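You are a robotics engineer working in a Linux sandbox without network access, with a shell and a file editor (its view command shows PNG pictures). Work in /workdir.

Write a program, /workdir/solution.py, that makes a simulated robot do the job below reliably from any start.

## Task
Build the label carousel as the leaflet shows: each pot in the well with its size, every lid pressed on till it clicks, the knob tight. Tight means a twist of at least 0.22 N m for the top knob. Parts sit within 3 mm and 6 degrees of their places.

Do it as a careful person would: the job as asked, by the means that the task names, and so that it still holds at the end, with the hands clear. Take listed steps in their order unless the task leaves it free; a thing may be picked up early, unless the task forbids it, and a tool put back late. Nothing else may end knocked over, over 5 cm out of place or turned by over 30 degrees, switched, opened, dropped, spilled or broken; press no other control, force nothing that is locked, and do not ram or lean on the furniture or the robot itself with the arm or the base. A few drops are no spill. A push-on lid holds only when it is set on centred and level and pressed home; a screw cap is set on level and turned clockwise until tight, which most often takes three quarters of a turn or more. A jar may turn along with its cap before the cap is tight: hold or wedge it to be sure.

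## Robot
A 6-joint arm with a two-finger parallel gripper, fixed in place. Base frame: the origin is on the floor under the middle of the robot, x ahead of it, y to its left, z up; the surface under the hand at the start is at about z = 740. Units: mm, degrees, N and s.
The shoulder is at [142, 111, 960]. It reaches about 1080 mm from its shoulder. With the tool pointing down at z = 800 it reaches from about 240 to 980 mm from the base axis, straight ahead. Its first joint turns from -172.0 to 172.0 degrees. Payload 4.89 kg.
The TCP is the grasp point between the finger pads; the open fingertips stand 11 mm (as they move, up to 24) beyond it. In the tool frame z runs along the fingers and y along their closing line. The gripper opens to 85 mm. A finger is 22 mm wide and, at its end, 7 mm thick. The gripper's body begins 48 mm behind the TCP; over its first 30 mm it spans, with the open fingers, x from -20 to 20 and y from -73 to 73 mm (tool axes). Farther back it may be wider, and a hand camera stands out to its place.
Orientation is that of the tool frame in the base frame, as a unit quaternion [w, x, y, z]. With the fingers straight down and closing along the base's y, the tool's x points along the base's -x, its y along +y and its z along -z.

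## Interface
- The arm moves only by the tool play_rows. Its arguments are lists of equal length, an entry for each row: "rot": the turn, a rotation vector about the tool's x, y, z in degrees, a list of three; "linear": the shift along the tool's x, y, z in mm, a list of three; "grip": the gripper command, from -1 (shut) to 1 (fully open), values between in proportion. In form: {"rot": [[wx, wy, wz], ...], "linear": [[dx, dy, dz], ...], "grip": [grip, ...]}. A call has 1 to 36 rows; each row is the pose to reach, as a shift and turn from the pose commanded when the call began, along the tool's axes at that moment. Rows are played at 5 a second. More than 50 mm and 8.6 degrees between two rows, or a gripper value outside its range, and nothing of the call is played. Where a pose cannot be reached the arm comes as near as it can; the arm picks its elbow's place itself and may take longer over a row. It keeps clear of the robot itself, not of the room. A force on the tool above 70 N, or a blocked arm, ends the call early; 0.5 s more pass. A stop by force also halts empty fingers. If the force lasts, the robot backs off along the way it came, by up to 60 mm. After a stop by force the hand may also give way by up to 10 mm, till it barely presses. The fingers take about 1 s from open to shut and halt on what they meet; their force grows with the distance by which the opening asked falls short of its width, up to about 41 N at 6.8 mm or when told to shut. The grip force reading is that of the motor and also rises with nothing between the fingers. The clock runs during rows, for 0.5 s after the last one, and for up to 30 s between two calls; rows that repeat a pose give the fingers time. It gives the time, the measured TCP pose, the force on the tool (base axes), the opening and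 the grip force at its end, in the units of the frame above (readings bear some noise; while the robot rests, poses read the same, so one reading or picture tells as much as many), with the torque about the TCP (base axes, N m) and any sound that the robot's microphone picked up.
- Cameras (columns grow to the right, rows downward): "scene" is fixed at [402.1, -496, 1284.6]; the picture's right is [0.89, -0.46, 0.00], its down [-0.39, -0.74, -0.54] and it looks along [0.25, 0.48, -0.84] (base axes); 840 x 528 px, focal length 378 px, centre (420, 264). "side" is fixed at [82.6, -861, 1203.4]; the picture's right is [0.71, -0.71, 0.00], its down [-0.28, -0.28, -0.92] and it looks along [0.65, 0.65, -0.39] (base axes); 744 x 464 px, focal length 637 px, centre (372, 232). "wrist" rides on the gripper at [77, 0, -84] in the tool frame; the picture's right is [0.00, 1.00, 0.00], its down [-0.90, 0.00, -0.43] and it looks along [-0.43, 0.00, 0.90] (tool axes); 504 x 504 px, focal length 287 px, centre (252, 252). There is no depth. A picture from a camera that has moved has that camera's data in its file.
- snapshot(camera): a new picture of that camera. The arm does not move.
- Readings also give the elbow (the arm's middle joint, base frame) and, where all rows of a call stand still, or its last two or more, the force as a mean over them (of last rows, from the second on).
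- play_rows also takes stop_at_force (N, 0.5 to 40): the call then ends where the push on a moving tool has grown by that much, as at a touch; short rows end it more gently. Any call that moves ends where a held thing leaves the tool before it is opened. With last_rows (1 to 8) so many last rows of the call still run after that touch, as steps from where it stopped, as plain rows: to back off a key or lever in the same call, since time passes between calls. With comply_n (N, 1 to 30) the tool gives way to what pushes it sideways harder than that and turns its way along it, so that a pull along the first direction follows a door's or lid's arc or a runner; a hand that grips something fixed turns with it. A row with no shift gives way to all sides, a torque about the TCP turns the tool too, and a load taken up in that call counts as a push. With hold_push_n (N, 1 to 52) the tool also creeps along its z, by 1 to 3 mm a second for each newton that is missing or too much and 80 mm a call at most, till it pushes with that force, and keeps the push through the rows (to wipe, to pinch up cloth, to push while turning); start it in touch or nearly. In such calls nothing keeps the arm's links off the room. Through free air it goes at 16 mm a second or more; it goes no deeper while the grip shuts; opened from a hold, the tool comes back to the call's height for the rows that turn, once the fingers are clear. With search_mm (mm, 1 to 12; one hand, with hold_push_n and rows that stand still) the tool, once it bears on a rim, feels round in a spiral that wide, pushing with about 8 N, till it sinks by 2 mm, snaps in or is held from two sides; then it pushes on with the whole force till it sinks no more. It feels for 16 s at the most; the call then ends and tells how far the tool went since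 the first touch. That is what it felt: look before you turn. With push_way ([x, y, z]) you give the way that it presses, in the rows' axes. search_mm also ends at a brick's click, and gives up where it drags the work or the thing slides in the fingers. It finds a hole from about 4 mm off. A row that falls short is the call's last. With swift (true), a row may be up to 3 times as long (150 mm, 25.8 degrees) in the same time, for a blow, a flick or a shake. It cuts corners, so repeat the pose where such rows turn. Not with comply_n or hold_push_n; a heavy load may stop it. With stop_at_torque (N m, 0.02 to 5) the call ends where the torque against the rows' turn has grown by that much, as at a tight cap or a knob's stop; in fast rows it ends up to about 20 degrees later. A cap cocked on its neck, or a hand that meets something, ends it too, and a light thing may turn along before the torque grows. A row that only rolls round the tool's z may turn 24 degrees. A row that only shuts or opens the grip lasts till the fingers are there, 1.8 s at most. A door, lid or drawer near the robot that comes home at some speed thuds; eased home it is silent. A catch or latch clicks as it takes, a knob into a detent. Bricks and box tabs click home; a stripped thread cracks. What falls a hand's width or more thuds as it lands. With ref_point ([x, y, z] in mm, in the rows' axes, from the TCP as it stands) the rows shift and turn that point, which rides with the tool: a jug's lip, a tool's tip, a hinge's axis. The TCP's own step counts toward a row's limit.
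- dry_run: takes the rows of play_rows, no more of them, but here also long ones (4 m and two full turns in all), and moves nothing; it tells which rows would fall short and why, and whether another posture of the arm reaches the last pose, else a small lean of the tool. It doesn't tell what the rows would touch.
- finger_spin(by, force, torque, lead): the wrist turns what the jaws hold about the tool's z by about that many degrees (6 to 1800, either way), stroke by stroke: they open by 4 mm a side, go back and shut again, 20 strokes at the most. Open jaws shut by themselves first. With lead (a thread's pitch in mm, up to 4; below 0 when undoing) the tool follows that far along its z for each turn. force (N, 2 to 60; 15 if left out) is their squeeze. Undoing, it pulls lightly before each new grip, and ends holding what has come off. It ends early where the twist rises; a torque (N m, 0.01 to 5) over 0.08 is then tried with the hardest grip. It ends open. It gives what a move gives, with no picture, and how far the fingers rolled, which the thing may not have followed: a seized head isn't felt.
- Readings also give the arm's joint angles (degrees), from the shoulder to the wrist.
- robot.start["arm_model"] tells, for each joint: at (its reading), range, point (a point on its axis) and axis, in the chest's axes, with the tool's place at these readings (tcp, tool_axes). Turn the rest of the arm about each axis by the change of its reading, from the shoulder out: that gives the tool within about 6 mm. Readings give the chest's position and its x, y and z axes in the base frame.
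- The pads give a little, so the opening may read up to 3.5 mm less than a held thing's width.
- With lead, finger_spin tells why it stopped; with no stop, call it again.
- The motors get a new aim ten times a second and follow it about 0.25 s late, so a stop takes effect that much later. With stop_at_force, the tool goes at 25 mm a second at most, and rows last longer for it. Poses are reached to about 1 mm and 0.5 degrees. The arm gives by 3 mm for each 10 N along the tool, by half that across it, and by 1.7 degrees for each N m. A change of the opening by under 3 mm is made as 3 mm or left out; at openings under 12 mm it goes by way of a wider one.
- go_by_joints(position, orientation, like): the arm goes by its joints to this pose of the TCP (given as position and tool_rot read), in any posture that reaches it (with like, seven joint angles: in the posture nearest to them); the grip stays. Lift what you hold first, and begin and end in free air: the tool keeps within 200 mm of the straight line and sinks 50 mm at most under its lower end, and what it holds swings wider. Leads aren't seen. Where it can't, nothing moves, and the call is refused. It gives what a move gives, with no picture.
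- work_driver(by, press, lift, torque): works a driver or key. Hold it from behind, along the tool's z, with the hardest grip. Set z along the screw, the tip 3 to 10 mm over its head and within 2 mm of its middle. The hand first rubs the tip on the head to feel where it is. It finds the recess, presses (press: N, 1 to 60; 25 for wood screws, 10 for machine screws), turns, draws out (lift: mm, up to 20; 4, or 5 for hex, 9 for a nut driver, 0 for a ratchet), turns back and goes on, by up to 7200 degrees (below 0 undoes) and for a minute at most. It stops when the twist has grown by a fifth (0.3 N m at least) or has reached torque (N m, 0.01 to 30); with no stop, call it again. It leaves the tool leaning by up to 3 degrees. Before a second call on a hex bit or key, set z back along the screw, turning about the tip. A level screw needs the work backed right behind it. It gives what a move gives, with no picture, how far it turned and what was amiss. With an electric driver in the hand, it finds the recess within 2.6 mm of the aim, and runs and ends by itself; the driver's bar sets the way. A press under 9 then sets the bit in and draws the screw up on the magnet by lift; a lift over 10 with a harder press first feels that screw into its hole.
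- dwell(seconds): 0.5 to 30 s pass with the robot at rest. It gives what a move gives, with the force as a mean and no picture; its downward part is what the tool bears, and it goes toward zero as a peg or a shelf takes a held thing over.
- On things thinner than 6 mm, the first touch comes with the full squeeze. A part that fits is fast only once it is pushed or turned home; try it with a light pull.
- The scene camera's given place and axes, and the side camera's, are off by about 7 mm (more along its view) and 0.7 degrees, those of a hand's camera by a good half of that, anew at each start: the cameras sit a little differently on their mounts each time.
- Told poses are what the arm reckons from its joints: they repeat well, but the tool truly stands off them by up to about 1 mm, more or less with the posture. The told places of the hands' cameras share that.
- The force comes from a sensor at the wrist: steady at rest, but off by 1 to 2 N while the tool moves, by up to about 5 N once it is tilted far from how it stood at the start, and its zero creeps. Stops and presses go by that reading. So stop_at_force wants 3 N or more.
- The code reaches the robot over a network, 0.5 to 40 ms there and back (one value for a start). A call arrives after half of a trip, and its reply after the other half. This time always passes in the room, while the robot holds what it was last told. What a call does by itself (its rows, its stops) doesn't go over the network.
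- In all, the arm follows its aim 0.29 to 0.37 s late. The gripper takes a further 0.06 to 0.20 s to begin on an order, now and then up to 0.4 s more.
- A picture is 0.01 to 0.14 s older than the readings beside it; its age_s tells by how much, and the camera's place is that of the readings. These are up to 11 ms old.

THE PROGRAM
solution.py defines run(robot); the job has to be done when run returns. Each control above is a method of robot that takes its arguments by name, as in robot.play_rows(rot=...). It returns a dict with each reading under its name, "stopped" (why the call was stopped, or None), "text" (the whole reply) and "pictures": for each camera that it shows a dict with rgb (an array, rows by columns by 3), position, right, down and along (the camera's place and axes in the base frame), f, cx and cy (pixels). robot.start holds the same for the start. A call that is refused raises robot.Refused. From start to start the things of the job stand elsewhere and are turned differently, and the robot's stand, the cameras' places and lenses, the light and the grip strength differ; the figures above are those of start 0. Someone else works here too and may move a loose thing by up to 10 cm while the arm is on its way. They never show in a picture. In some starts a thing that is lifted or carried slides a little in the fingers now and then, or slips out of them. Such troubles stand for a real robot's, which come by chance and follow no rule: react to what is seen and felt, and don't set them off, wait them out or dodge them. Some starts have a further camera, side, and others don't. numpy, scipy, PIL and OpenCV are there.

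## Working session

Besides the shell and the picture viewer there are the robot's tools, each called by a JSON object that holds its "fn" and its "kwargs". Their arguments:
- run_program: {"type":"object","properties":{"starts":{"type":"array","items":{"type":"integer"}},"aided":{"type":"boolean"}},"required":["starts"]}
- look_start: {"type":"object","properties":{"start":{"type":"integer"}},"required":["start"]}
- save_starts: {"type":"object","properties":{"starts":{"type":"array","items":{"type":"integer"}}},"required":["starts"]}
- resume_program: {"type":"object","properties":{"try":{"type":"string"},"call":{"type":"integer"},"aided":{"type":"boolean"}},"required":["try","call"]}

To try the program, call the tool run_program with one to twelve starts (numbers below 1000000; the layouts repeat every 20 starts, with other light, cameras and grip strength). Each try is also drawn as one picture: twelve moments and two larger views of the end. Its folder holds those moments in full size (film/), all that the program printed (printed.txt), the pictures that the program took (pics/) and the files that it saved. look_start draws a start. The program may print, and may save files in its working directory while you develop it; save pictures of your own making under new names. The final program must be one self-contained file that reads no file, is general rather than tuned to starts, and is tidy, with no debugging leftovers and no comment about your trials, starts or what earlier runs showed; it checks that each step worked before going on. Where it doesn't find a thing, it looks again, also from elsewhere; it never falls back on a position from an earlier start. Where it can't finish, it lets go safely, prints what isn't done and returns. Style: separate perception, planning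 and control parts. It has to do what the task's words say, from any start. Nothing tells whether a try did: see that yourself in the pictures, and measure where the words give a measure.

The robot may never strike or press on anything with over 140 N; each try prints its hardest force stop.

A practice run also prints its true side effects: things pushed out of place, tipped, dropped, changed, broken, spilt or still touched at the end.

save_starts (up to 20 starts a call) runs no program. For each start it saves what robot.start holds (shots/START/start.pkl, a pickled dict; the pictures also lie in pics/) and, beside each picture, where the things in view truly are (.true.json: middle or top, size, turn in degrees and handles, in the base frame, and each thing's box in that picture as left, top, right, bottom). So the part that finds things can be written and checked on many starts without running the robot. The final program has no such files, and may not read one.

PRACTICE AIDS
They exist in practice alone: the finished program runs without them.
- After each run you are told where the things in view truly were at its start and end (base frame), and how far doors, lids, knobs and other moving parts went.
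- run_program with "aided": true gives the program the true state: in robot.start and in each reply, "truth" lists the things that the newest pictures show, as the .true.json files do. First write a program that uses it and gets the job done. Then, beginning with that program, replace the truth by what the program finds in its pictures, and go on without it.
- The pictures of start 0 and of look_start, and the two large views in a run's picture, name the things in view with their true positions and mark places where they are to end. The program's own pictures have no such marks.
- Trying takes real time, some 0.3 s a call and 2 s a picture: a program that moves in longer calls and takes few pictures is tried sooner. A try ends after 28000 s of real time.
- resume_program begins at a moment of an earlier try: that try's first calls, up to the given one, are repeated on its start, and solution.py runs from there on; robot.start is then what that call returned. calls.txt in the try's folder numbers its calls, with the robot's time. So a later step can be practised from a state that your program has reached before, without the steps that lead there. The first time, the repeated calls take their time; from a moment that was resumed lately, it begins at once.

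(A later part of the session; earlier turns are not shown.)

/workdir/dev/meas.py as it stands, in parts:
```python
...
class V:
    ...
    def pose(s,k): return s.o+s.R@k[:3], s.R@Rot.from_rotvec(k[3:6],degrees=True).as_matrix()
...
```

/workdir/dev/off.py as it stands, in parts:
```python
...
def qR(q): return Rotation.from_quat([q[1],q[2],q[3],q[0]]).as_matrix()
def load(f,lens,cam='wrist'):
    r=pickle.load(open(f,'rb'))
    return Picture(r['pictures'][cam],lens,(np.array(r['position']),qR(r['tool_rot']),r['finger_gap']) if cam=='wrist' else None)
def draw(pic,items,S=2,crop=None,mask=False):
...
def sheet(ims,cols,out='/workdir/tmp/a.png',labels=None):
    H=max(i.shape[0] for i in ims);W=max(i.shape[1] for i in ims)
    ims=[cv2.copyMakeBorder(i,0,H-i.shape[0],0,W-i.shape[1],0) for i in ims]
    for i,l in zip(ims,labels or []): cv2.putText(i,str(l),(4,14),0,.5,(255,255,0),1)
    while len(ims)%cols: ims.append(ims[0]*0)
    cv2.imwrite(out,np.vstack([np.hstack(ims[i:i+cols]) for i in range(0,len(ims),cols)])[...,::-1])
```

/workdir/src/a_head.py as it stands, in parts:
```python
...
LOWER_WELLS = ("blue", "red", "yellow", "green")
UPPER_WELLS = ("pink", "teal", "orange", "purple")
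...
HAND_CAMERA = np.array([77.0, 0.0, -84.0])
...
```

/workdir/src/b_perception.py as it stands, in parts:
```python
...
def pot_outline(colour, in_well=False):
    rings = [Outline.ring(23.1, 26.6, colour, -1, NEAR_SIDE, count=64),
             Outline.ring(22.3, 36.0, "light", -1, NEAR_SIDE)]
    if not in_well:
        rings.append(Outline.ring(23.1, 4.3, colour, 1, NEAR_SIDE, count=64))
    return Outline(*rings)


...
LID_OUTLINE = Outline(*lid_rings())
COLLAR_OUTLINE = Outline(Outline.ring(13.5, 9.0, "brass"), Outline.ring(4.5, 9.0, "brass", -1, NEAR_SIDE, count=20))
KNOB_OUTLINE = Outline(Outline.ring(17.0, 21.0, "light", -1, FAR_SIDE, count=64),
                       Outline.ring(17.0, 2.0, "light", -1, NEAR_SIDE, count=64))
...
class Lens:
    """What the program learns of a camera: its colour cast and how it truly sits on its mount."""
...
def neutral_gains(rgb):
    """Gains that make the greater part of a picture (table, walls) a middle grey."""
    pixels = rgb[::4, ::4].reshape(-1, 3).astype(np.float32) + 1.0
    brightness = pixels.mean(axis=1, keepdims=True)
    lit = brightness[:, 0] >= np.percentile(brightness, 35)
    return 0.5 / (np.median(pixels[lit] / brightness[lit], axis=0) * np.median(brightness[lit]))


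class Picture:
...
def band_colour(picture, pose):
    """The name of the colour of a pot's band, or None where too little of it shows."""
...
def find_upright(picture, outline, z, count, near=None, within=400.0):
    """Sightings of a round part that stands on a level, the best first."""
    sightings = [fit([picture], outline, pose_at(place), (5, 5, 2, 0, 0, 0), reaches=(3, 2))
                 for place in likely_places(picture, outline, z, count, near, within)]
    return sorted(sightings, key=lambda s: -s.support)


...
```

```bash
cd /workdir; cat src/b_perception.py
```

```text
# ======================================================================================
# PERCEPTION
# ======================================================================================

ALL_ROUND, NEAR_SIDE, FAR_SIDE = 0, 1, -1
FAINTEST_EDGE = 0.07

# An upright cylinder that hides what lies behind it and is in the fingers' way.
Solid = namedtuple("Solid", "x y radius bottom top")
Sighting = namedtuple("Sighting", "pose support")
Match = namedtuple("Match", "index pixels normals expected")


class Outline:
    """Points on the level circles that a part shows as edges.

    Across each edge one channel of the picture falls: outward (fall=1) or inward (fall=-1).
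    """

    def __init__(self, *rings):
        self.points, self.outward, self.fall, self.side, self.channel = (
            np.concatenate(column) for column in zip(*rings))

    @staticmethod
    def ring(radius, height, channel, fall=1, side=ALL_ROUND, centre=(0.0, 0.0, 0.0), count=48):
        outward = unit((np.arange(count) + 0.5) * 360.0 / count)
        return (np.asarray(centre) + radius * outward + height * UP, outward,
                np.full(count, fall), np.full(count, side), np.full(count, channel, dtype="U8"))


def pot_outline(colour, in_well=False):
    rings = [Outline.ring(23.1, 26.6, colour, -1, NEAR_SIDE, count=64),
             Outline.ring(22.3, 36.0, "light", -1, NEAR_SIDE)]
    if not in_well:
        rings.append(Outline.ring(23.1, 4.3, colour, 1, NEAR_SIDE, count=64))
    return Outline(*rings)


def lid_rings(centre=(0.0, 0.0, 0.0)):
    return [Outline.ring(26.4, 8.5, "light", 1, FAR_SIDE, centre, 64),
            Outline.ring(18.0, 10.0, "light", -1, ALL_ROUND, centre)]


def well_rings(colours, plate):
    return [Outline.ring(WELL_RADIUS, plate + WELL_DEPTH, colour, centre=well_offset(index))
            for index, colour in enumerate(colours)]


def disc_outline(plate):
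    return Outline(Outline.ring(PLATE_RADIUS, plate - 2.0, "light", -1, count=40))


LID_OUTLINE = Outline(*lid_rings())
COLLAR_OUTLINE = Outline(Outline.ring(13.5, 9.0, "brass"), Outline.ring(4.5, 9.0, "brass", -1, NEAR_SIDE, count=20))
KNOB_OUTLINE = Outline(Outline.ring(17.0, 21.0, "light", -1, FAR_SIDE, count=64),
                       Outline.ring(17.0, 2.0, "light", -1, NEAR_SIDE, count=64))
FOOT_OUTLINE = Outline(*well_rings(LOWER_WELLS, FOOT_PLATE))
TIER_OUTLINE = Outline(*well_rings(UPPER_WELLS, TIER_PLATE))


class Lens:
    """What the program learns of a camera: its colour cast and how it truly sits on its mount."""

    def __init__(self):
        self.gains = None
        self.mount = np.zeros(6)


def neutral_gains(rgb):
    """Gains that make the greater part of a picture (table, walls) a middle grey."""
    pixels = rgb[::4, ::4].reshape(-1, 3).astype(np.float32) + 1.0
    brightness = pixels.mean(axis=1, keepdims=True)
    lit = brightness[:, 0] >= np.percentile(brightness, 35)
    return 0.5 / (np.median(pixels[lit] / brightness[lit], axis=0) * np.median(brightness[lit]))


class Picture:
    def __init__(self, data, lens, tool=None):
        """tool: (position, axes, opening) of the hand, for a picture of the hand camera."""
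        self.raw, self.lens, self.tool = data["rgb"], lens, tool
        self.told_eye = np.array(data["position"], float)
        self.told_axes = Rotation.from_matrix(np.array([data["right"], data["down"], data["along"]]).T).as_matrix()
        self.focal, self.centre = float(data["f"]), np.array([data["cx"], data["cy"]]) - 0.5
        self.size = np.array(self.raw.shape[1::-1])
        self._images = {}

    def camera(self):
        mount = self.lens.mount
        return self.told_eye + self.told_axes @ mount[:3], self.told_axes @ turn_by(mount[3:])

    def project(self, points):
        eye, axes = self.camera()
        local = (points - eye.astype(points.dtype)) @ axes.astype(points.dtype)
        return local[..., :2] / np.maximum(local[..., 2:], 1.0) * self.focal + self.centre.astype(points.dtype)

    def on_level(self, pixels, z):
        """Where the rays of these pixels meet a level plane."""
        eye, axes = self.camera()
        rays = np.column_stack([(pixels - self.centre) / self.focal, np.ones(len(pixels))]) @ axes.T
        return eye + rays * (z - eye[2]) / np.minimum(rays[:, 2:], -1e-3)

    def image(self, name):
        """A channel: "light", "ambient", "hsv", "free" or the amount of one of the COLOURS."""
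        if name not in self._images:
            self._images[name] = self._make_image(name)
        return self._images[name]

    def _make_image(self, name):
        if name == "free":
            return self._free_of_hand()
        if name == "ambient":
            return cv2.GaussianBlur(self.image("hsv")[..., 2], (0, 0), 2.5) + 0.1
        if name in COLOURS:
            hue, saturation, value = cv2.split(self.image("hsv"))
            middle, width, _ = COLOURS[name]
            return saturation * value * np.clip(2.0 - 1.3 * np.abs(wrap(hue - middle)) / width, 0.0, 1.0)
        gains = neutral_gains(self.raw) if self.lens.gains is None else self.lens.gains
        rgb = cv2.GaussianBlur(self.raw.astype(np.float32), (0, 0), 0.6) * gains.astype(np.float32)
        return rgb.mean(axis=2) if name == "light" else cv2.cvtColor(rgb, cv2.COLOR_RGB2HSV)

    def _free_of_hand(self):
        free = np.ones(self.raw.shape[:2], np.uint8)
        if self.tool is not None:
            position, axes, opening = self.tool
            half, tip = opening / 2, fingertip_depth(opening)
            pad = [(x, y, z) for x in (-12.0, 12.0) for y, z in
                   ((half - 0.5, tip + 1), (half + 8.5, tip + 1), (half - 0.5, tip - 40), (half + 17, tip - 36))]
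            links = [(x, y, z) for x in (-20.0, 20.0) for y, z in
                     ((half + 3, tip - 40), (half + 30, tip - 36), (5.0, -68.0), (75.0, -68.0))]
            palm = [(x, y, z) for x in (-30.0, 33.0) for y in (0.0, 45.0) for z in (-66.0, -80.0)]
            for corners in (pad, links, palm):
                for side in (1, -1):
                    pixels = self.project(position + (np.array(corners) * [1, side, 1]) @ axes.T)
                    cv2.fillConvexPoly(free, cv2.convexHull(np.round(pixels).astype(np.int32)), 0)
        free[:3] = free[-3:] = free[:, :3] = free[:, -3:] = 0
        return free

    def sample(self, name, pixels, interpolation=cv2.INTER_LINEAR):
        """Values of a channel at a table (rows x columns x 2) of pixel positions."""
        return cv2.remap(self.image(name), pixels.astype(np.float32), None, interpolation)

    def is_free(self, pixels):
        return self.sample("free", pixels, cv2.INTER_NEAREST) > 0


def hidden(points, eye, solids):
    """Which points lie behind one of the solids, seen from an eye above them."""
    result = np.zeros(points.shape[:-1], bool)
    ray = eye - points
    run = np.maximum(ray[..., 0] ** 2 + ray[..., 1] ** 2, 1e-9)
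    for solid in solids:
        first = np.maximum((solid.bottom - points[..., 2]) / ray[..., 2], 0.0)
        last = (solid.top - points[..., 2]) / ray[..., 2]
        dx, dy = solid.x - points[..., 0], solid.y - points[..., 1]
        nearest = np.clip((dx * ray[..., 0] + dy * ray[..., 1]) / run, first, last)
        miss = np.hypot(nearest * ray[..., 0] - dx, nearest * ray[..., 1] - dy)
        result |= (last > first) & (miss < solid.radius + 1.0)
    return result


def facing(outline, points, outward, eye):
    """Which points of an outline lie on the side of the part on which they show."""
    ray = eye - points
    return (outline.side == ALL_ROUND) | (outline.side * np.sum(ray * outward, axis=-1) > 0)


def contrast_scores(picture, outline, places, turn=0.0, solids=(), stride=1):
    """For the upright part at each place, how well the picture shows its edges: 1 at best."""
    eye, _ = picture.camera()
    axes = turn_by([0, 0, turn])
    total, seen, wanted = np.zeros((3, len(places)))
    places = places.astype(np.float32)[:, None]
    step = np.linalg.norm(places - eye, axis=-1, keepdims=True).astype(np.float32) * (2.0 / picture.focal)
    for name in np.unique(outline.channel):
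        index = np.flatnonzero(outline.channel == name)[::stride]
        outward = (outline.outward[index] @ axes.T).astype(np.float32)
        points = places + (outline.points[index] @ axes.T).astype(np.float32)
        across = step * (outward * outline.fall[index, None].astype(np.float32))
        high, low = picture.project(points - across), picture.project(points + across)
        towards = np.sum((eye.astype(np.float32) - points) * outward, axis=-1)
        shown = (outline.side[index] == ALL_ROUND) | (outline.side[index] * towards > 0)
        shown &= ~hidden(points, eye, solids)
        usable = shown & picture.is_free(low)
        contrast = (picture.sample(name, high) - picture.sample(name, low)) / (picture.sample("ambient", high) + 1e-3)
        total += np.sum(np.clip(contrast / 0.2, -1.0, 1.0) * usable, axis=1)
        seen += usable.sum(axis=1)
        wanted += shown.sum(axis=1)
    return total / np.maximum(np.maximum(seen, 0.7 * wanted), 0.2 * len(outline.points) / stride)


def likely_places(picture, outline, z, count, near=None, within=400.0, apart=15.0):
    """The places on a level at which the picture best shows the upright part."""
    height = outline.points[:, 2].mean()
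    columns, rows = np.meshgrid(np.arange(0, picture.size[0], 2.5), np.arange(0, picture.size[1], 2.5))
    places = picture.on_level(np.column_stack([columns.ravel(), rows.ravel()]), z + height) - height * UP
    centre = picture.camera()[0] if near is None else near
    places = places[np.hypot(*(places - centre[:3])[:, :2].T) < within]
    if len(places) == 0:
        return []
    chunks = np.array_split(places, len(places) // 20000 + 1)
    rough = np.concatenate([contrast_scores(picture, outline, chunk, stride=5) for chunk in chunks])
    places = places[np.argsort(-rough)[:2500]]
    scores = contrast_scores(picture, outline, places)
    found = []
    while len(found) < count and scores.max() > 0.25:
        found.append(places[np.argmax(scores)])
        scores[np.hypot(*(places - found[-1])[:, :2].T) < apart] = -1.0
    return found


def match_edges(picture, outline, pose, reach, solids):
    """Looks for each visible point's edge along its normal, up to reach pixels away."""
    eye, _ = picture.camera()
    axes = axes_of(pose)
    points, outward = pose[:3] + outline.points @ axes.T, outline.outward @ axes.T
    pixels = picture.project(points)
    along = picture.project(points + 0.1 * np.cross(axes[:, 2], outward)) - pixels
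    normals = along[:, ::-1] * [1, -1] / np.maximum(np.linalg.norm(along, axis=1, keepdims=True), 1e-9)
    outside = np.sum(normals * (picture.project(points + 0.1 * outward) - pixels), axis=1)
    normals *= (np.sign(outside) * outline.fall)[:, None]
    shown = facing(outline, points, outward, eye) & ~hidden(points, eye, solids)
    usable = shown & picture.is_free(pixels[:, None] + normals[:, None] * [[-2.0], [2.0]]).all(axis=1)

    offsets = np.arange(-reach - 1.5, reach + 1.51, 0.5)
    lines = pixels[:, None] + normals[:, None] * offsets[:, None]
    profiles = np.zeros(lines.shape[:2])
    for name in np.unique(outline.channel):
        profiles[outline.channel == name] = picture.sample(name, lines[outline.channel == name])
    drop = (profiles[:, :-4] - profiles[:, 4:]) / (picture.sample("ambient", pixels[:, None]) + 1e-3)
    before, here, after, offsets = drop[:, :-2], drop[:, 1:-1], drop[:, 2:], offsets[3:-3]
    peaks = (here >= before) & (here > after) & (here > FAINTEST_EDGE) & picture.is_free(lines[:, 3:-3])
    merit = peaks * np.minimum(here, 0.5) / (1.0 + (offsets / reach) ** 2)
    index = np.flatnonzero(usable & peaks.any(axis=1))
    best = merit[index].argmax(axis=1)
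    before, here, after = before[index, best], here[index, best], after[index, best]
    shift = offsets[best] + 0.25 * (before - after) / (before - 2 * here + after)
    expected = max(usable.sum(), 0.5 * shown.sum(), 0.12 * len(shown))
    return Match(index, pixels[index] + normals[index] * shift[:, None], normals[index], expected)


def edge_errors(picture, outline, pose, match):
    pixels = picture.project(pose[:3] + outline.points[match.index] @ axes_of(pose).T)
    return np.sum((pixels - match.pixels) * match.normals, axis=1)


def fit(pictures, outline, pose, spread, solids=(), reaches=(5, 3, 2), mount_spread=np.zeros(6)):
    """Fits a pose to the edges in the pictures.

    spread tells how far each number of the pose may be off (0: it is known). With mount_spread the
    camera's mount is fitted as well. The support is the share of the outline that was found.
    """
    lens = pictures[0].lens
    start, spread = np.r_[pose, lens.mount], np.r_[spread, mount_spread]
    free = spread > 0

    def unpack(steps):
        values = start.copy()
        values[free] += steps * spread[free]
        lens.mount = values[6:]
        return values[:6]

    def errors(steps, matches):
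        trial = unpack(steps)
        return np.concatenate([edge_errors(p, outline, trial, m) for p, m in zip(pictures, matches)])

    def robust_errors(steps, matches, scale):
        e = errors(steps, matches)
        return np.r_[np.sign(e) * scale * np.sqrt(np.log1p((e / scale) ** 2)), steps]

    steps = np.zeros(free.sum())
    for reach in reaches:
        matches = [match_edges(p, outline, unpack(steps), reach, solids) for p in pictures]
        steps = least_squares(robust_errors, steps, args=(matches, 0.3 * reach), method="lm", max_nfev=150,
                              xtol=1e-4, ftol=1e-4).x
    support = np.sum(np.abs(errors(steps, matches)) < 1.2) / sum(m.expected for m in matches)
    return Sighting(unpack(steps), float(support))


def band_colour(picture, pose):
    """The name of the colour of a pot's band, or None where too little of it shows."""
    eye, _ = picture.camera()
    axes = axes_of(pose)
    outward = unit(np.arange(0.0, 360.0, 6.0)) @ axes.T
    points = pose[:3] + POT.radius * outward + np.arange(10.0, 25.0, 2.0)[:, None, None] * axes[:, 2]
    ray = eye - points
    pixels = picture.project(points)
    shown = np.sum(ray * outward, axis=-1) > 0.12 * np.linalg.norm(ray, axis=-1)
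    hsv = picture.sample("hsv", pixels, cv2.INTER_NEAREST)[shown & picture.is_free(pixels)]
    hsv = hsv[(hsv[:, 1] > 0.25) & (hsv[:, 2] > 0.08)]
    if len(hsv) < 20:
        return None
    middle = azimuth(unit(hsv[:, 0]).sum(axis=0))
    hue, saturation = middle + np.median(wrap(hsv[:, 0] - middle)), np.percentile(hsv[:, 1], 65)

    def difference(name):
        return np.hypot(wrap(hue - COLOURS[name][0]) / COLOURS[name][1], (saturation - COLOURS[name][2]) / 0.25)
    return min(LOWER_WELLS + UPPER_WELLS, key=difference)


def find_upright(picture, outline, z, count, near=None, within=400.0):
    """Sightings of a round part that stands on a level, the best first."""
    sightings = [fit([picture], outline, pose_at(place), (5, 5, 2, 0, 0, 0), reaches=(3, 2))
                 for place in likely_places(picture, outline, z, count, near, within)]
    return sorted(sightings, key=lambda s: -s.support)


def find_plate(picture, outline, plate, z, near=None, within=400.0, blockers=lambda pose: ()):
    """The best sighting of the foot or the tier: its disc gives the place, its wells the turn."""
    best, best_score = None, 0.3
    shifts = 4.0 * np.array([(x, y, 0) for x in range(-2, 3) for y in range(-2, 3)])
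    for place in likely_places(picture, disc_outline(plate), z, 6, near, within, apart=25.0):
        for turn in np.arange(0.0, 360.0, 5.0):
            scores = contrast_scores(picture, outline, place + shifts, turn, blockers(pose_at(place, turn)), 2)
            if scores.max() > best_score:
                best, best_score = pose_at(place + shifts[scores.argmax()], wrap(turn)), scores.max()
    if best is None:
        return None
    return fit([picture], outline, best, (8, 8, 4, 5, 0, 0), blockers(best), reaches=(6, 4, 2, 2))
```

```bash
cd /workdir; cat dev/off.py dev/t1.py dev/lib0.py dev/show.py; ls runs
```

```text
import pickle,json,glob,time,sys
exec(open('/workdir/src/a_head.py').read()+open('/workdir/src/b_perception.py').read())
np.set_printoptions(precision=2,suppress=True,linewidth=200)
def qR(q): return Rotation.from_quat([q[1],q[2],q[3],q[0]]).as_matrix()
def load(f,lens,cam='wrist'):
    r=pickle.load(open(f,'rb'))
    return Picture(r['pictures'][cam],lens,(np.array(r['position']),qR(r['tool_rot']),r['finger_gap']) if cam=='wrist' else None)
def draw(pic,items,S=2,crop=None,mask=False):
    im=cv2.resize(pic.raw,None,fx=S,fy=S,interpolation=cv2.INTER_CUBIC).copy()
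    if mask:
        m=cv2.resize(pic.image('free'),None,fx=S,fy=S,interpolation=cv2.INTER_NEAREST)==0; im[m,0]=np.clip(im[m,0].astype(int)+50,0,255)
    for it in items:
        o,pose=it[:2]; sol=it[2] if len(it)>2 else ()
        m=match_edges(pic,o,pose,2,sol); ax=axes_of(pose); P=pose[:3]+o.points@ax.T; px=pic.project(P)
        sh=facing(o,P,o.outward@ax.T,pic.camera()[0])&~hidden(P,pic.camera()[0],sol); good=np.zeros(len(P),bool); good[m.index[np.abs(edge_errors(pic,o,pose,m))<1.2]]=True
        for p,g in zip(px[sh],good[sh]): cv2.circle(im,tuple(np.round(((p+.5)*S-.5)*16).astype(int).tolist()),16,(0,255,0) if g else (255,0,255),-1,cv2.LINE_AA,4)
    if crop: im=im[crop[1]*S:crop[3]*S,crop[0]*S:crop[2]*S]
    return im
def sheet(ims,cols,out='/workdir/tmp/a.png',labels=None):
    H=max(i.shape[0] for i in ims);W=max(i.shape[1] for i in ims)
    ims=[cv2.copyMakeBorder(i,0,H-i.shape[0],0,W-i.shape[1],0) for i in ims]
    for i,l in zip(ims,labels or []): cv2.putText(i,str(l),(4,14),0,.5,(255,255,0),1)
    while len(ims)%cols: ims.append(ims[0]*0)
    cv2.imwrite(out,np.vstack([np.hstack(ims[i:i+cols]) for i in range(0,len(ims),cols)])[...,::-1])
exec(open('off.py').read())
for s in range(20):
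    T=json.load(open(f'../shots/{s}/pics/000_scene.true.json'))['things']; out=[]
    for cam in ('scene','side','wrist'):
        t=time.time(); p=load(f'../shots/{s}/start.pkl',Lens(),cam)
        r=find_plate(p,FOOT_OUTLINE,14,740,near=np.zeros(3),within=1000)
        out.append('None' if r is None else f"{r.pose[:2]-T[0]['centre'][:2]} {wrap(r.pose[3]-T[0]['yaw']-90):.0f} s{r.support:.2f} {time.time()-t:.1f}s")
    print(s,' | '.join(out))
import numpy as np, cv2, pickle, json
from scipy.spatial.transform import Rotation as Rot

def quat_R(q): return Rot.from_quat([q[1],q[2],q[3],q[0]]).as_matrix()
def down(yaw, pitch=0.0):
    """tool pointing down, the camera looking towards azimuth yaw; pitch>0 swings the fingers forward"""
    return Rot.from_euler('z',yaw,degrees=True).as_matrix()@Rot.from_euler('y',-pitch,degrees=True).as_matrix()@np.diag([-1.,1.,-1.])
CAM=np.array([77.,0,-84])
def gcmd(gap): return float(np.clip(gap/42.5-1,-1,1))
class Arm:
    def __init__(s,robot):
        s.r=robot; s.last=robot.start; s.sync(); s.g=1.0 if s.last['finger_gap']>80 else -1.0; s.n=0
    def sync(s):
        s.p=np.array(s.last['position'],float); s.R=quat_R(s.last['tool_rot'])
    def play(s,poses,grips=None,**kw):
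        lin=[(s.R.T@(p-s.p)).tolist() for p,R in poses]
        rot=[Rot.from_matrix(s.R.T@R).as_rotvec(degrees=True).tolist() for p,R in poses]
        if grips is None: grips=[s.g]*len(poses)
        s.last=s.r.play_rows(rot=rot,linear=lin,grip=grips,**kw)
        s.g=grips[-1]
        if s.last['stopped'] or 'hold_push_n' in kw or 'comply_n' in kw: s.sync()
        else: s.p,s.R=np.array(poses[-1][0],float),poses[-1][1]
        return s.last
    def path(s,p0,R0,p,R,step,astep):
        rv=Rot.from_matrix(R0.T@R).as_rotvec()
        n=int(max(1,np.ceil(np.linalg.norm(p-p0)/step),np.ceil(np.degrees(np.linalg.norm(rv))/astep)))
        return [(p0+(p-p0)*k/n,R0@Rot.from_rotvec(rv*k/n).as_matrix()) for k in range(1,n+1)]
    def go(s,p,R=None,g=None,step=40,astep=8,hold=0,**kw):
        R=s.R if R is None else R
        if g is not None: s.g=g
        ps=s.path(s.p,s.R,np.array(p,float),R,step,astep); ps+= [ps[-1]]*hold
        for i in range(0,len(ps),36):
            r=s.play(ps[i:i+36],**kw)
            if r['stopped']: break
        return r
    def grip(s,g,n=1): return s.play([(s.p,s.R)]*n,[g]*n)
    def snap(s,name,cam='wrist'):
        r=s.r.snapshot(camera=cam); p=r['pictures'][cam]
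        pickle.dump(r,open(name+'.pkl','wb')); return r
    def say(s,t=''):
        print('---',t, s.last['text'].replace('\n',' | '), '| stopped', s.last['stopped'], list(s.last['pictures']) if 'pictures' in s.last else None)
def brief(a,t=''):
    r=a.last; extra=[l for l in r['text'].split('\n') if not l.startswith(('clock','position','tool_rot','wrist_force','mean force','ft_torque','finger_gap','gripper_force','joint','elbow','chest'))]
    print(f"{t}: t{r['clock']} p{r['position']} cmd{np.round(a.p,1).tolist()} F{r.get('mean force',r['wrist_force'])} T{r['ft_torque']} gap{r['finger_gap']} gf{r['gripper_force']} {[e[:110] for e in extra]}", [k for k in r if k not in ('stopped','text','clock','position','tool_rot','wrist_force','ft_torque','finger_gap','gripper_force','joint angles','elbow',"joints allow a turn about the tool's z of",'chest position','chest axes','truth','pictures','mean force')])
def tip(gap): return 11+(np.sqrt(57.15**2-(gap/2-5)**2)-43.1)*13/14
def exact(a,p,R=None,n=3):
    p=np.array(p,float); a.go(p,R,hold=2)
    for i in range(n):
        e=p-np.array(a.last['position'])
        if np.linalg.norm(e)<.25: break
        a.go(a.p+e,hold=1); brief(a,'  corr')
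import sys,pickle,cv2,numpy as np
# show.py out cols scale files...
out,cols,sc=sys.argv[1],int(sys.argv[2]),float(sys.argv[3])
ims=[]
for f in sys.argv[4:]:
    if f.endswith('.pkl'):
        r=pickle.load(open(f,'rb')); im=list(r['pictures'].values())[0]['rgb'][...,::-1]
    else: im=cv2.imread(f)
    import os
    if os.environ.get('FLIP'): im=im[::-1,::-1]
    if os.environ.get('CROP'):
        a,b,c,d=map(int,os.environ['CROP'].split(',')); im=im[b:d,a:c]
    im=cv2.resize(im,None,fx=sc,fy=sc,interpolation=cv2.INTER_CUBIC if sc>1 else cv2.INTER_AREA)
    cv2.putText(im,os.path.basename(f)[:-4],(4,14),0,.5,(0,255,255),1)
    ims.append(im)
H=max(i.shape[0] for i in ims);W=max(i.shape[1] for i in ims)
ims=[cv2.copyMakeBorder(i,0,H-i.shape[0],0,W-i.shape[1],0) for i in ims]
while len(ims)%cols: ims.append(ims[0]*0)
cv2.imwrite(out,np.vstack([np.hstack(ims[i:i+cols]) for i in range(0,len(ims),cols)]))
003_start0
004_start0
005_start0
006_start0
007_start0
008_start0
009_start0
010_start0
```

View /workdir/start0/pics/000_scene.png

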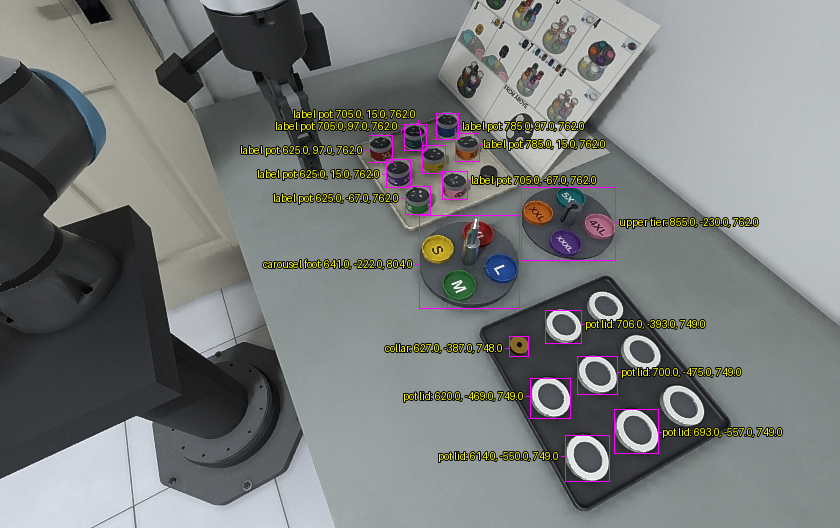

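```bash
cd /workdir; sed -i 's/^LOWER_WELLS = .*/LOWER_WELLS = ("red", "yellow", "green", "blue")/; s/^UPPER_WELLS = .*/UPPER_WELLS = ("teal", "orange", "purple", "pink")/' src/a_head.py; cd dev; python t1.py; python - <<'E'
import json
T=json.load(open('../shots/0/pics/000_scene.true.json'))
print(T.keys())
for t in T['things']: print(t)
E
```

```text
0 [-3.37  0.52] 1 s0.88 0.4s | [-0.36 -1.95] 0 s0.77 0.3s | [-5.49 -0.57] -0 s0.72 0.3s
1 [0.99 1.41] -1 s0.98 0.4s | [ 7.83 -6.74] -1 s0.71 0.3s | [-0.82  3.27] -0 s0.67 0.3s
2 [ 0.36 -4.46] 1 s0.77 0.4s | [-6.17 -5.66] 1 s0.76 0.3s | None
3 [6.26 0.34] -0 s0.84 0.4s | [ -8.65 -18.71] 0 s0.68 0.3s | [-1.1   3.55] -0 s0.74 0.3s
4 [-4.19 -8.36] -0 s0.70 0.3s | [-3.4   1.32] 0 s0.75 0.3s | [-1.43 -2.25] 0 s0.79 0.3s
5 [-3.77  1.37] -0 s0.97 0.4s | [-2.96  0.82] 0 s0.65 0.3s | [-3.54 -1.7 ] -0 s0.90 0.3s
6 [1.   0.31] -1 s0.95 0.3s | [10.46  5.66] -0 s0.70 0.3s | [-1.48 -2.92] -0 s0.82 0.3s
7 [-3.04 -3.71] 1 s0.98 0.4s | [15.12 -3.28] 1 s0.76 0.3s | None
8 [ 0.87 10.37] -1 s0.93 0.3s | [ 6.6  -9.99] -0 s0.78 0.3s | [-3.61  0.62] -0 s0.91 0.3s
9 [-2.1  -7.47] -0 s0.92 0.4s | [ 8.02 -0.91] -0 s0.76 0.3s | [-8.04 -1.96] -0 s0.66 0.3s
10 [-9.2  -4.79] -0 s0.80 0.3s | [ 1.92 -6.1 ] -0 s0.77 0.3s | [-4.81  1.17] -1 s0.88 0.3s
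11 [  4.24 -12.3 ] 0 s0.95 0.3s | [-0.78 -2.48] 0 s0.74 0.3s | None
12 [-2.01 -5.91] -1 s0.91 0.4s | [ 0.59 -6.36] 0 s0.77 0.3s | [-2.75  1.54] -0 s0.70 0.3s
13 [1.33 3.97] 0 s0.96 0.4s | [-4.97  0.21] 0 s0.72 0.3s | [-1.18  0.81] 0 s0.67 0.3s
14 [-1.25 15.48] -1 s0.75 0.4s | [-2.51 -9.71] -0 s0.62 0.3s | [-7.82  5.42] -0 s0.62 0.3s
15 [-2.5   2.43] -0 s0.93 0.3s | [ 6.13 -5.81] -1 s0.66 0.3s | [-3.99 -4.05] -0 s0.83 0.3s
16 [  6.01 -14.24] -0 s0.90 0.3s | [ -3.45 -11.08] -0 s0.69 0.3s | [0.37 0.49] -0 s0.85 0.3s
17 [ 3.09 -5.93] 1 s0.98 0.3s | [-0.44  5.66] -0 s0.70 0.3s | None
18 [-6.73 -3.  ] -0 s0.90 0.3s | [-3.05 -5.04] 0 s0.78 0.3s | None
19 [1.24 2.66] -0 s0.89 0.3s | [ 7.15 -0.09] -0 s0.74 0.3s | [0.78 1.72] 0 s0.94 0.3s
dict_keys(['time_s', 'things'])
{'name': 'carousel foot', 'centre': [641.0, -222.0, 804.0], 'size': [170.0, 170.0, 128.0], 'yaw': -94.0, 'tilt': 0, 'foot_top_z': [740.0, 868.0], 'box': [419, 215, 519, 308]}
{'name': 'upper tier', 'centre': [855.0, -230.0, 762.0], 'size': [170.0, 170.0, 44.0], 'yaw': -90.0, 'tilt': 0, 'foot_top_z': [740.0, 784.0], 'box': [521, 187, 615, 260]}
{'name': 'label pot', 'centre': [705.0, 15.0, 762.0], 'size': [46.0, 46.0, 36.0], 'yaw': -109.0, 'tilt': 0, 'foot_top_z': [744.0, 780.0], 'box': [422, 145, 445, 173]}
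{'name': 'label pot', 'centre': [625.0, -67.0, 762.0], 'size': [46.0, 46.0, 36.0], 'yaw': -75.0, 'tilt': 0, 'foot_top_z': [744.0, 780.0], 'box': [405, 186, 430, 214]}
{'name': 'label pot', 'centre': [785.0, 97.0, 762.0], 'size': [46.0, 46.0, 36.0], 'yaw': -90.0, 'tilt': 0, 'foot_top_z': [744.0, 780.0], 'box': [436, 113, 458, 139]}
{'name': 'label pot', 'centre': [625.0, 97.0, 762.0], 'size': [46.0, 46.0, 36.0], 'yaw': -108.0, 'tilt': 0, 'foot_top_z': [744.0, 780.0], 'box': [369, 135, 392, 162]}
{'name': 'label pot', 'centre': [785.0, 15.0, 762.0], 'size': [46.0, 46.0, 36.0], 'yaw': -94.0, 'tilt': 0, 'foot_top_z': [744.0, 780.0], 'box': [455, 133, 479, 161]}
{'name': 'label pot', 'centre': [625.0, 15.0, 762.0], 'size': [46.0, 46.0, 36.0], 'yaw': -75.0, 'tilt': 0, 'foot_top_z': [744.0, 780.0], 'box': [386, 159, 410, 187]}
{'name': 'label pot', 'centre': [705.0, -67.0, 762.0], 'size': [46.0, 46.0, 36.0], 'yaw': -106.0, 'tilt': 0, 'foot_top_z': [744.0, 780.0], 'box': [442, 171, 467, 199]}
{'name': 'label pot', 'centre': [705.0, 97.0, 762.0], 'size': [46.0, 46.0, 36.0], 'yaw': -67.0, 'tilt': 0, 'foot_top_z': [744.0, 780.0], 'box': [404, 124, 426, 150]}
{'name': 'collar', 'centre': [627.0, -387.0, 748.0], 'size': [27.0, 27.0, 9.0], 'yaw': -95.0, 'tilt': 0, 'foot_top_z': [744.0, 753.0], 'box': [509, 336, 528, 356]}
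{'name': 'pot lid', 'centre': [620.0, -469.0, 749.0], 'size': [53.0, 53.0, 10.0], 'yaw': 175.0, 'tilt': 0, 'foot_top_z': [744.0, 754.0], 'box': [530, 378, 570, 418]}
{'name': 'pot lid', 'centre': [614.0, -550.0, 749.0], 'size': [53.0, 53.0, 10.0], 'yaw': 175.0, 'tilt': 0, 'foot_top_z': [744.0, 754.0], 'box': [565, 435, 609, 481]}
{'name': 'pot lid', 'centre': [706.0, -393.0, 749.0], 'size': [53.0, 53.0, 10.0], 'yaw': 175.0, 'tilt': 0, 'foot_top_z': [744.0, 754.0], 'box': [545, 310, 581, 343]}
{'name': 'pot lid', 'centre': [700.0, -475.0, 749.0], 'size': [53.0, 53.0, 10.0], 'yaw': 175.0, 'tilt': 0, 'foot_top_z': [744.0, 754.0], 'box': [577, 356, 617, 394]}
{'name': 'pot lid', 'centre': [693.0, -557.0, 749.0], 'size': [53.0, 53.0, 10.0], 'yaw': 175.0, 'tilt': 0, 'foot_top_z': [744.0, 754.0], 'box': [614, 409, 658, 453]}
```

```bash
cd /workdir/dev; cat > t2.py <<'E'
exec(open('off.py').read())
lens=Lens(); lens.mount=np.load('k0.npy')
f=load('../runs/003_start0/foot.pkl',lens); lens.gains=neutral_gains(f.raw); print(lens.gains)
ims=[]
p=load('../runs/003_start0/pots.pkl',lens); print(p.tool[0]); items=[]
for c in LOWER_WELLS+UPPER_WELLS:
    t=time.time(); S=find_upright(p,pot_outline(c),744,3)
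    print(c,[(s.pose[:3],round(s.support,2),band_colour(p,s.pose)) for s in S],round(time.time()-t,2))
    if S: items.append((pot_outline(c),S[0].pose))
S=find_upright(p,KNOB_OUTLINE,744,12); print('knob',[(s.pose[:3],round(s.support,2)) for s in S]); items.append((KNOB_OUTLINE,S[0].pose))
ims.append(draw(p,items,mask=True))
p=load('../runs/003_start0/lids.pkl',lens); print(p.tool[0])
t=time.time();S=find_upright(p,LID_OUTLINE,744,10); print(time.time()-t,[(s.pose[:3],round(s.support,2)) for s in S]); items=[(LID_OUTLINE,s.pose) for s in S[:8]]
S=find_upright(p,COLLAR_OUTLINE,744,3); print('collar',[(s.pose[:3],round(s.support,2)) for s in S]); items.append((COLLAR_OUTLINE,S[0].pose))
ims.append(draw(p,items,mask=True))
sheet(ims,2)
E
python t2.py
```

```text
Traceback (most recent call last):
  File "/workdir/dev/t2.py", line 3, in <module>
    f=load('../runs/003_start0/foot.pkl',lens); lens.gains=neutral_gains(f.raw); print(lens.gains)
  File "<string>", line 7, in load
KeyError: 'position'
```

View /workdir/tmp/a.png

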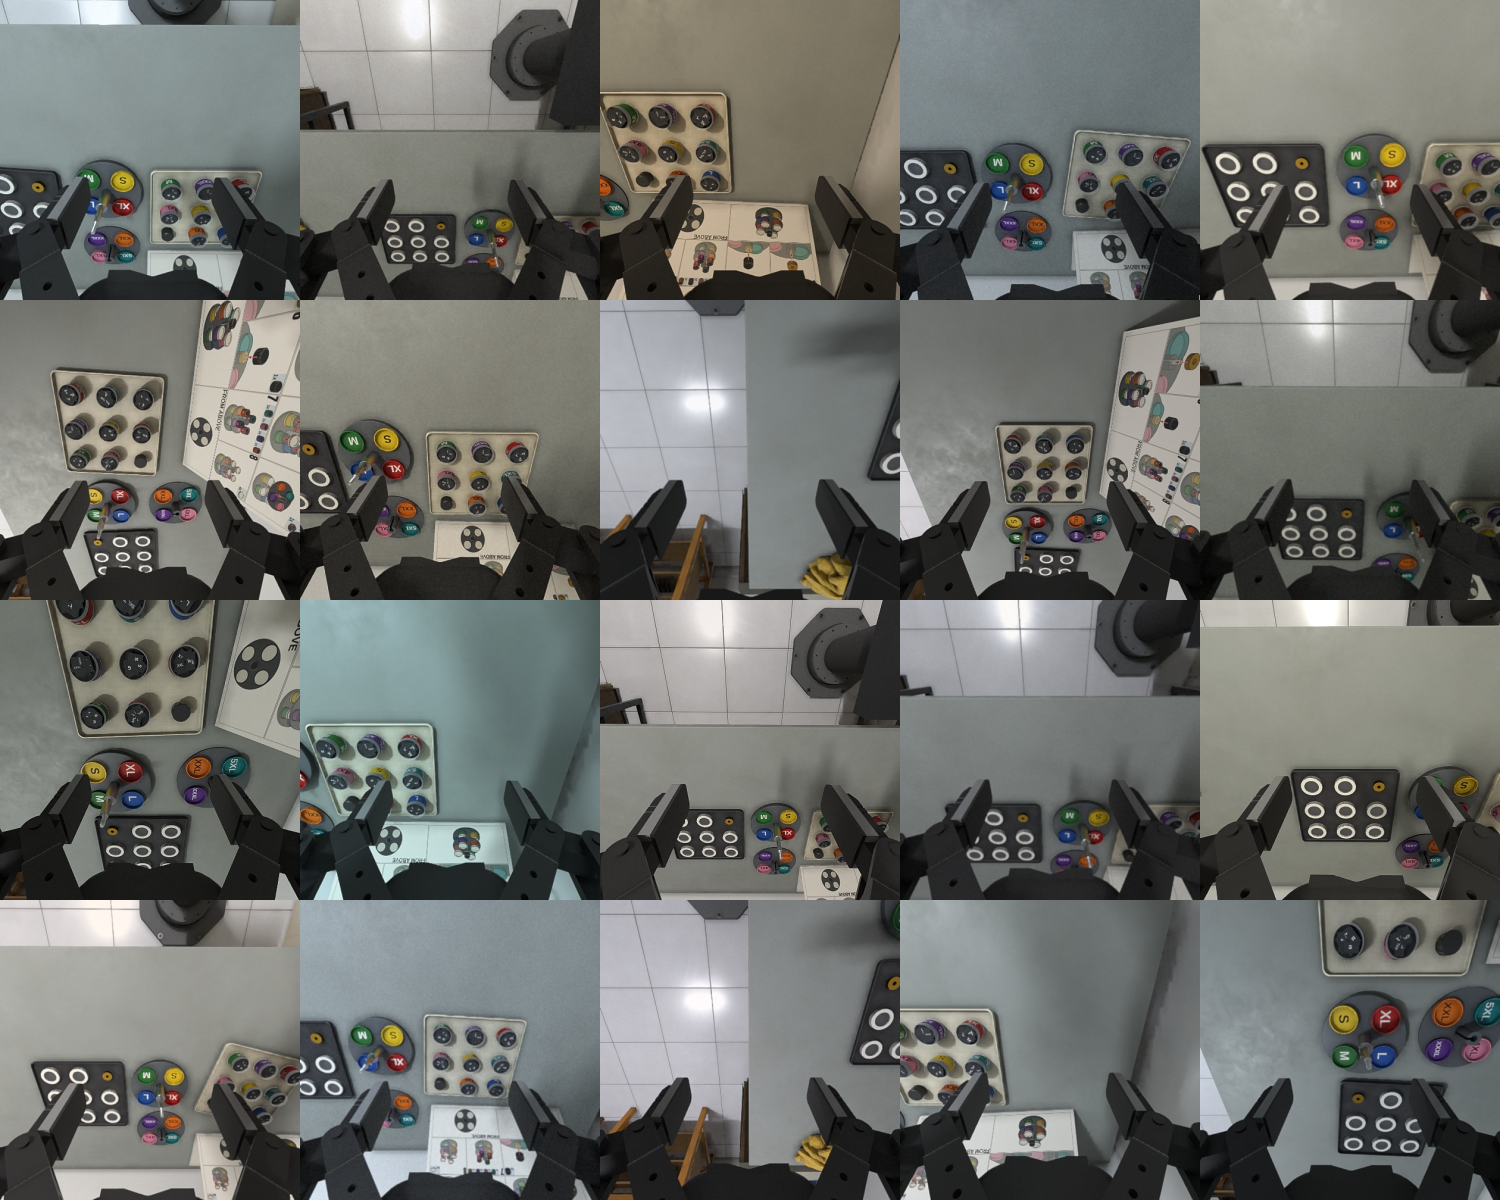

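```bash
cd /workdir/dev; python - <<'E'
import pickle,numpy as np
r=pickle.load(open('../runs/003_start0/foot.pkl','rb'))
print({k:(v if k!='pictures' else {c:{a:b for a,b in d.items() if a!='rgb'} for c,d in v.items()}) for k,v in r.items() if k!='truth'})
r=pickle.load(open('../shots/0/start.pkl','rb'))
print({k:(v if k!='pictures' else {c:{a:b for a,b in d.items() if a!='rgb'} for c,d in v.items()}) for k,v in r.items() if k!='truth'})
E
cat ../runs/005_start0/calls.txt | head -50; cat e5.py e6.py 2>/dev/null | head -120
```

```text
{'stopped': None, 'text': 'taken', 'taken': '', 'pictures': {'wrist': {'position': array([ 562.8, -222.5, 1043.8]), 'right': array([1.8e-03, 1.0e+00, 8.0e-04]), 'down': array([ 0.9038, -0.0019,  0.4281]), 'along': array([ 4.281e-01, -1.000e-04, -9.038e-01]), 'f': 287.4, 'cx': 252.0, 'cy': 252.0, 'age_s': 0.13}}}
{'stopped': None, 'text': 'clock: 0.0\nposition: [441.7, -116.4, 1002.1]\ntool_rot: [0.0, 0.0, 1.0, -0.001]\nwrist_force: [0.0, 0.0, 0.0]\nft_torque: [0.0, 0.0, 0.0]\nfinger_gap: 85.0\ngripper_force: 0.1\njoint angles: [-36.6, -12.8, 0.0, 122.2, 109.5, 90.0, -36.6]\nelbow: [-11.0, 61.9, 1374.1]\nchest position: [-0.0, 0.1, 959.9]\nchest axes: [[1.0, 0.0, 0.0], [0.0, 1.0, 0.0], [0.0, 0.0, 1.0]]', 'clock': 0.0, 'position': [441.7, -116.4, 1002.1], 'tool_rot': [0.0, 0.0, 1.0, -0.001], 'wrist_force': [0.0, 0.0, 0.0], 'ft_torque': [0.0, 0.0, 0.0], 'finger_gap': 85.0, 'gripper_force': 0.1, 'joint angles': [-36.6, -12.8, 0.0, 122.2, 109.5, 90.0, -36.6], 'elbow': [-11.0, 61.9, 1374.1], 'chest position': [-0.0, 0.1, 959.9], 'chest axes': [[1.0, 0.0, 0.0], [0.0, 1.0, 0.0], [0.0, 0.0, 1.0]], 'pictures': {'scene': {'position': array([ 402.1, -496. , 1284.6]), 'right': array([ 0.8864, -0.4629,  0.    ]), 'down': array([-0.3883, -0.7436, -0.5443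]), 'along': array([ 0.2519,  0.4825, -0.8389]), 'f': 378.5, 'cx': 420.0, 'cy': 264.0, 'age_s': 0.135}, 'wrist': {'position': array([ 364.6, -116.6, 1086.1]), 'right': array([ 0.001 ,  1.    , -0.0011]), 'down': array([ 9.030e-01, -5.000e-04,  4.296e-01]), 'along': array([ 0.4296, -0.0015, -0.903 ]), 'f': 287.4, 'cx': 252.0, 'cy': 252.0, 'age_s': 0.112}, 'side': {'position': array([  82.6, -861. , 1203.4]), 'right': array([ 0.7072, -0.707 ,  0.    ]), 'down': array([-0.2754, -0.2755, -0.921 ]), 'along': array([ 0.6512,  0.6513, -0.3895]), 'f': 637.4, 'cx': 372.0, 'cy': 232.0, 'age_s': 0.113}}, 'arm_model': {'at': [-36.58, -12.76, 0.0, 122.2, 109.49, 90.03, -36.55], 'range': [[-170.0, 170.0], [-95.0, 112.0], [0.0, 0.0], [2.0, 164.0], [-66.0, 273.0], [-170.0, 170.0], [-175.0, 175.0]], 'point': [[60.0, 0.0, 0.0], [142.2, 110.8, 0.0], [142.2, 110.8, 0.0], [-11.2, 61.6, 414.5], [285.6, -158.7, 284.0], [361.3, -56.7, 284.0], [441.6, -116.4, 184.1]], 'axis': [[0.0, 0.0, 1.0], [0.5959, 0.803, 0.0], [0.0, 0.0, 0.0], [0.5959, 0.803, 0.0], [-0.5959, -0.803, 0.0], [-0.803, 0.5959, -0.0009], [0.0004, -0.0009, -1.0]], 'slides': [False, False, False, False, False, False, False], 'tcp': [441.7, -116.5, 42.1], 'tool_axes': [[-1.0, 0.0004, -0.0004], [0.0004, 1.0, -0.0009], [0.0004, -0.0009, -1.0]]}}
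1 1.9 s play_rows
2 4.0 s play_rows
3 10.1 s play_rows
4 11.1 s dwell
5 13.2 s play_rows
6 17.1 s play_rows
7 18.1 s dwell
8 20.2 s play_rows
9 23.4 s play_rows
10 24.4 s dwell
11 26.6 s play_rows
12 29.9 s play_rows
13 30.9 s dwell
14 32.2 s play_rows
15 34.5 s play_rows
16 34.5 s snapshot
17 36.8 s play_rows
18 36.8 s snapshot
19 39.0 s play_rows
20 39.0 s snapshot
21 40.9 s play_rows
22 41.0 s snapshot
23 43.1 s play_rows
24 44.6 s play_rows
25 44.6 s snapshot
26 47.2 s play_rows
27 47.2 s snapshot
28 48.5 s play_rows
29 50.0 s play_rows
30 50.0 s snapshot
31 52.4 s play_rows
32 52.4 s snapshot
33 54.1 s play_rows
34 55.6 s play_rows
35 55.6 s snapshot
36 57.6 s play_rows
37 57.6 s snapshot
38 59.7 s play_rows
39 59.7 s snapshot
40 62.0 s play_rows
41 63.5 s play_rows
42 63.5 s snapshot
43 66.4 s play_rows
44 66.4 s snapshot
45 67.7 s play_rows
46 69.0 s play_rows
47 70.3 s play_rows
48 71.6 s play_rows
49 72.9 s play_rows
50 74.2 s play_rows
def full(a,t):
    brief(a,t); print('    ',[l for l in a.last['text'].split('\n') if not l.startswith(('clock','position','wrist_force','mean force','ft_torque','finger_gap','gripper_force','elbow','chest'))])
def run(robot):
    a=Arm(robot); a.g=gcmd(27)
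    a.last=robot.dwell(seconds=.5); full(a,'dwell')
    a.go(a.p-[0,0,1.5],hold=2); brief(a,'push')
    for i in range(5):
        a.last=robot.finger_spin(by=720,force=30,torque=0.3,lead=1.25); a.sync(); full(a,'spin'); a.snap(f'k{i}')
        print({k:v for k,v in a.last.items() if k not in ('text','pictures','truth')} if i==0 else '')
        if 'twist' in a.last['text']: break
def run(robot):
    a=Arm(robot); a.g=gcmd(50)
    a.go(a.p,down(-3.84),hold=2); a.snap('a')
    a.grip(-1,3); brief(a,'grip')
    for i in range(25):
        a.go(a.p,a.R@Rot.from_euler('z',2 if i<10 else 4,degrees=True).as_matrix(),hold=2); 
        R=quat_R(a.last['tool_rot']); print(round(np.degrees(np.arctan2(-R[1,0],-R[0,0])),1),end=' '); brief(a,'turn')
    a.snap('b')
    a.grip(gcmd(50)); a.go(a.p+[0,0,40])
    a.go([540,-223,940],down(0)); R=down(0,60); a.go(np.array([500,-223,870])-R@CAM,R,hold=2); a.snap('side')
```

```bash
cd /workdir/dev; python - <<'E'
exec(open('off.py').read())
for s in range(20):
    r=pickle.load(open(f'../shots/{s}/start.pkl','rb')); w=r['pictures']['wrist']; R=qR(r['tool_rot'])
    A=np.array([w['right'],w['down'],w['along']]).T
    print(s,R.T@(w['position']-r['position']),R.T@A[:,2],w['f'],w['rgb'].shape,r['chest position'],r['arm_model']['point'][0], 'side' in r['pictures'])
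E
python - <<'E'
import re
s=open('/workdir/dev/off.py').read()
s=s.replace('''def load(f,lens,cam='wrist'):
    r=pickle.load(open(f,'rb'))
    return Picture(r['pictures'][cam],lens,(np.array(r['position']),qR(r['tool_rot']),r['finger_gap']) if cam=='wrist' else None)''','''def load(f,lens,cam='wrist',gap=85.):
    r=pickle.load(open(f,'rb')); w=r['pictures'][cam]
    if cam!='wrist': return Picture(w,lens)
    if 'position' in r: return Picture(w,lens,(np.array(r['position']),qR(r['tool_rot']),r['finger_gap']))
    A=np.array([w['right'],w['down'],w['along']]).T; M=np.array([[0,1,0],[-.903,0,-.4296],[-.4296,0,.903]]).T; R=A@M.T
    return Picture(w,lens,(w['position']-R@HAND_CAMERA,R,gap))''')
open('/workdir/dev/off.py','w').write(s)
E
python t2.py
```

```text
0 [ 77.1   -0.37 -84.  ] [-0.43  0.    0.9 ] 287.4 (504, 504, 3) [-0.0, 0.1, 959.9] [60.0, 0.0, 0.0] True
1 [ 77.1   0.1 -84. ] [-0.43  0.    0.9 ] 287.4 (504, 504, 3) [0.0, 0.0, 960.0] [60.0, 0.0, 0.0] True
2 [ 76.3   0.  -84. ] [-0.43 -0.    0.9 ] 287.4 (504, 504, 3) [0.1, -0.0, 959.9] [60.0, 0.0, 0.0] True
3 [ 77.3   0.6 -84.2] [-0.43 -0.    0.9 ] 287.4 (504, 504, 3) [0.0, 0.1, 960.1] [60.0, 0.0, 0.0] True
4 [ 76.9  -0.1 -83.9] [-0.43 -0.    0.9 ] 287.4 (504, 504, 3) [-0.3, -0.1, 960.0] [60.0, 0.0, 0.0] True
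5 [ 76.4   0.6 -83.8] [-0.43 -0.    0.9 ] 287.4 (504, 504, 3) [-0.0, -0.2, 960.0] [60.0, 0.0, 0.0] True
6 [ 77.47  -0.11 -83.75] [-0.43  0.    0.9 ] 287.4 (504, 504, 3) [0.2, -0.0, 959.8] [60.0, 0.0, 0.0] True
7 [ 77.17   0.84 -83.94] [-0.43 -0.    0.9 ] 287.4 (504, 504, 3) [-0.2, -0.1, 960.1] [60.0, 0.0, 0.0] True
8 [ 77.4  -0.2 -84.1] [-0.43  0.    0.9 ] 287.4 (504, 504, 3) [-0.0, -0.1, 960.3] [60.0, 0.0, 0.0] True
9 [ 77.2   0.3 -84. ] [-0.43 -0.    0.9 ] 287.4 (504, 504, 3) [-0.2, -0.1, 959.9] [60.0, 0.0, 0.0] True
10 [ 77.13  -0.31 -84.25] [-0.43  0.    0.9 ] 287.4 (504, 504, 3) [-0.0, 0.1, 959.9] [60.0, 0.0, 0.0] True
11 [ 77.2   0.6 -84.3] [-0.43 -0.    0.9 ] 287.4 (504, 504, 3) [0.1, 0.1, 960.0] [60.0, 0.0, 0.0] True
12 [ 77.2  -0.1 -84.4] [-0.43  0.    0.9 ] 287.4 (504, 504, 3) [-0.1, -0.1, 960.0] [60.0, 0.0, 0.0] True
13 [ 76.9   0.7 -84.1] [-0.43 -0.    0.9 ] 287.4 (504, 504, 3) [0.2, 0.0, 960.0] [60.0, 0.0, 0.0] True
14 [ 77.3   0.2 -84.2] [-0.43  0.    0.9 ] 287.4 (504, 504, 3) [-0.1, 0.1, 959.9] [60.0, 0.0, 0.0] True
15 [ 76.6   -0.17 -83.9 ] [-0.43  0.    0.9 ] 287.4 (504, 504, 3) [-0.0, -0.1, 960.0] [60.0, 0.0, 0.0] True
16 [ 76.2    0.33 -84.1 ] [-0.43  0.    0.9 ] 287.4 (504, 504, 3) [-0.1, -0.1, 959.8] [60.0, 0.0, 0.0] True
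17 [ 77.17  -0.03 -83.95] [-0.43 -0.    0.9 ] 287.4 (504, 504, 3) [-0.0, -0.1, 959.9] [60.0, 0.0, 0.0] True
18 [ 77.4    0.25 -83.8 ] [-0.43 -0.    0.9 ] 287.4 (504, 504, 3) [-0.2, 0.0, 960.0] [60.0, 0.0, 0.0] True
19 [ 77.4  -0.1 -84. ] [-0.43  0.    0.9 ] 287.4 (504, 504, 3) [-0.0, 0.0, 960.0] [60.0, 0.0, 0.0] True
[0. 0. 0.]
[679.88  14.59 880.29]Traceback (most recent call last):
  File "/workdir/dev/t2.py", line 7, in <module>
    t=time.time(); S=find_upright(p,pot_outline(c),744,3)
                     ~~~~~~~~~~~~^^^^^^^^^^^^^^^^^^^^^^^^
  File "<string>", line 413, in find_upright
  File "<string>", line 305, in likely_places
  File "<string>", line 208, in on_level
  File "<string>", line 199, in camera
  File "<string>", line 75, in turn_by
cv2.error: OpenCV(4.12.0) /io/opencv/modules/calib3d/src/calibration_base.cpp:131: error: (-2:Unspecified error) in function 'void cv::Rodrigues(cv::InputArray, cv::OutputArray, cv::OutputArray)'
> Input matrix must be 1x3 or 3x1 for a rotation vector, or 3x3 for a rotation matrix:
>     '((srcSz == Size(3, 1) || srcSz == Size(1, 3)) && srccn == 1) || (srcSz == Size(1, 1) && srccn == 3) || (srcSz == Size(3, 3) && srccn == 1)'
> where
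>     'srcSz' is [1 x 10]
```

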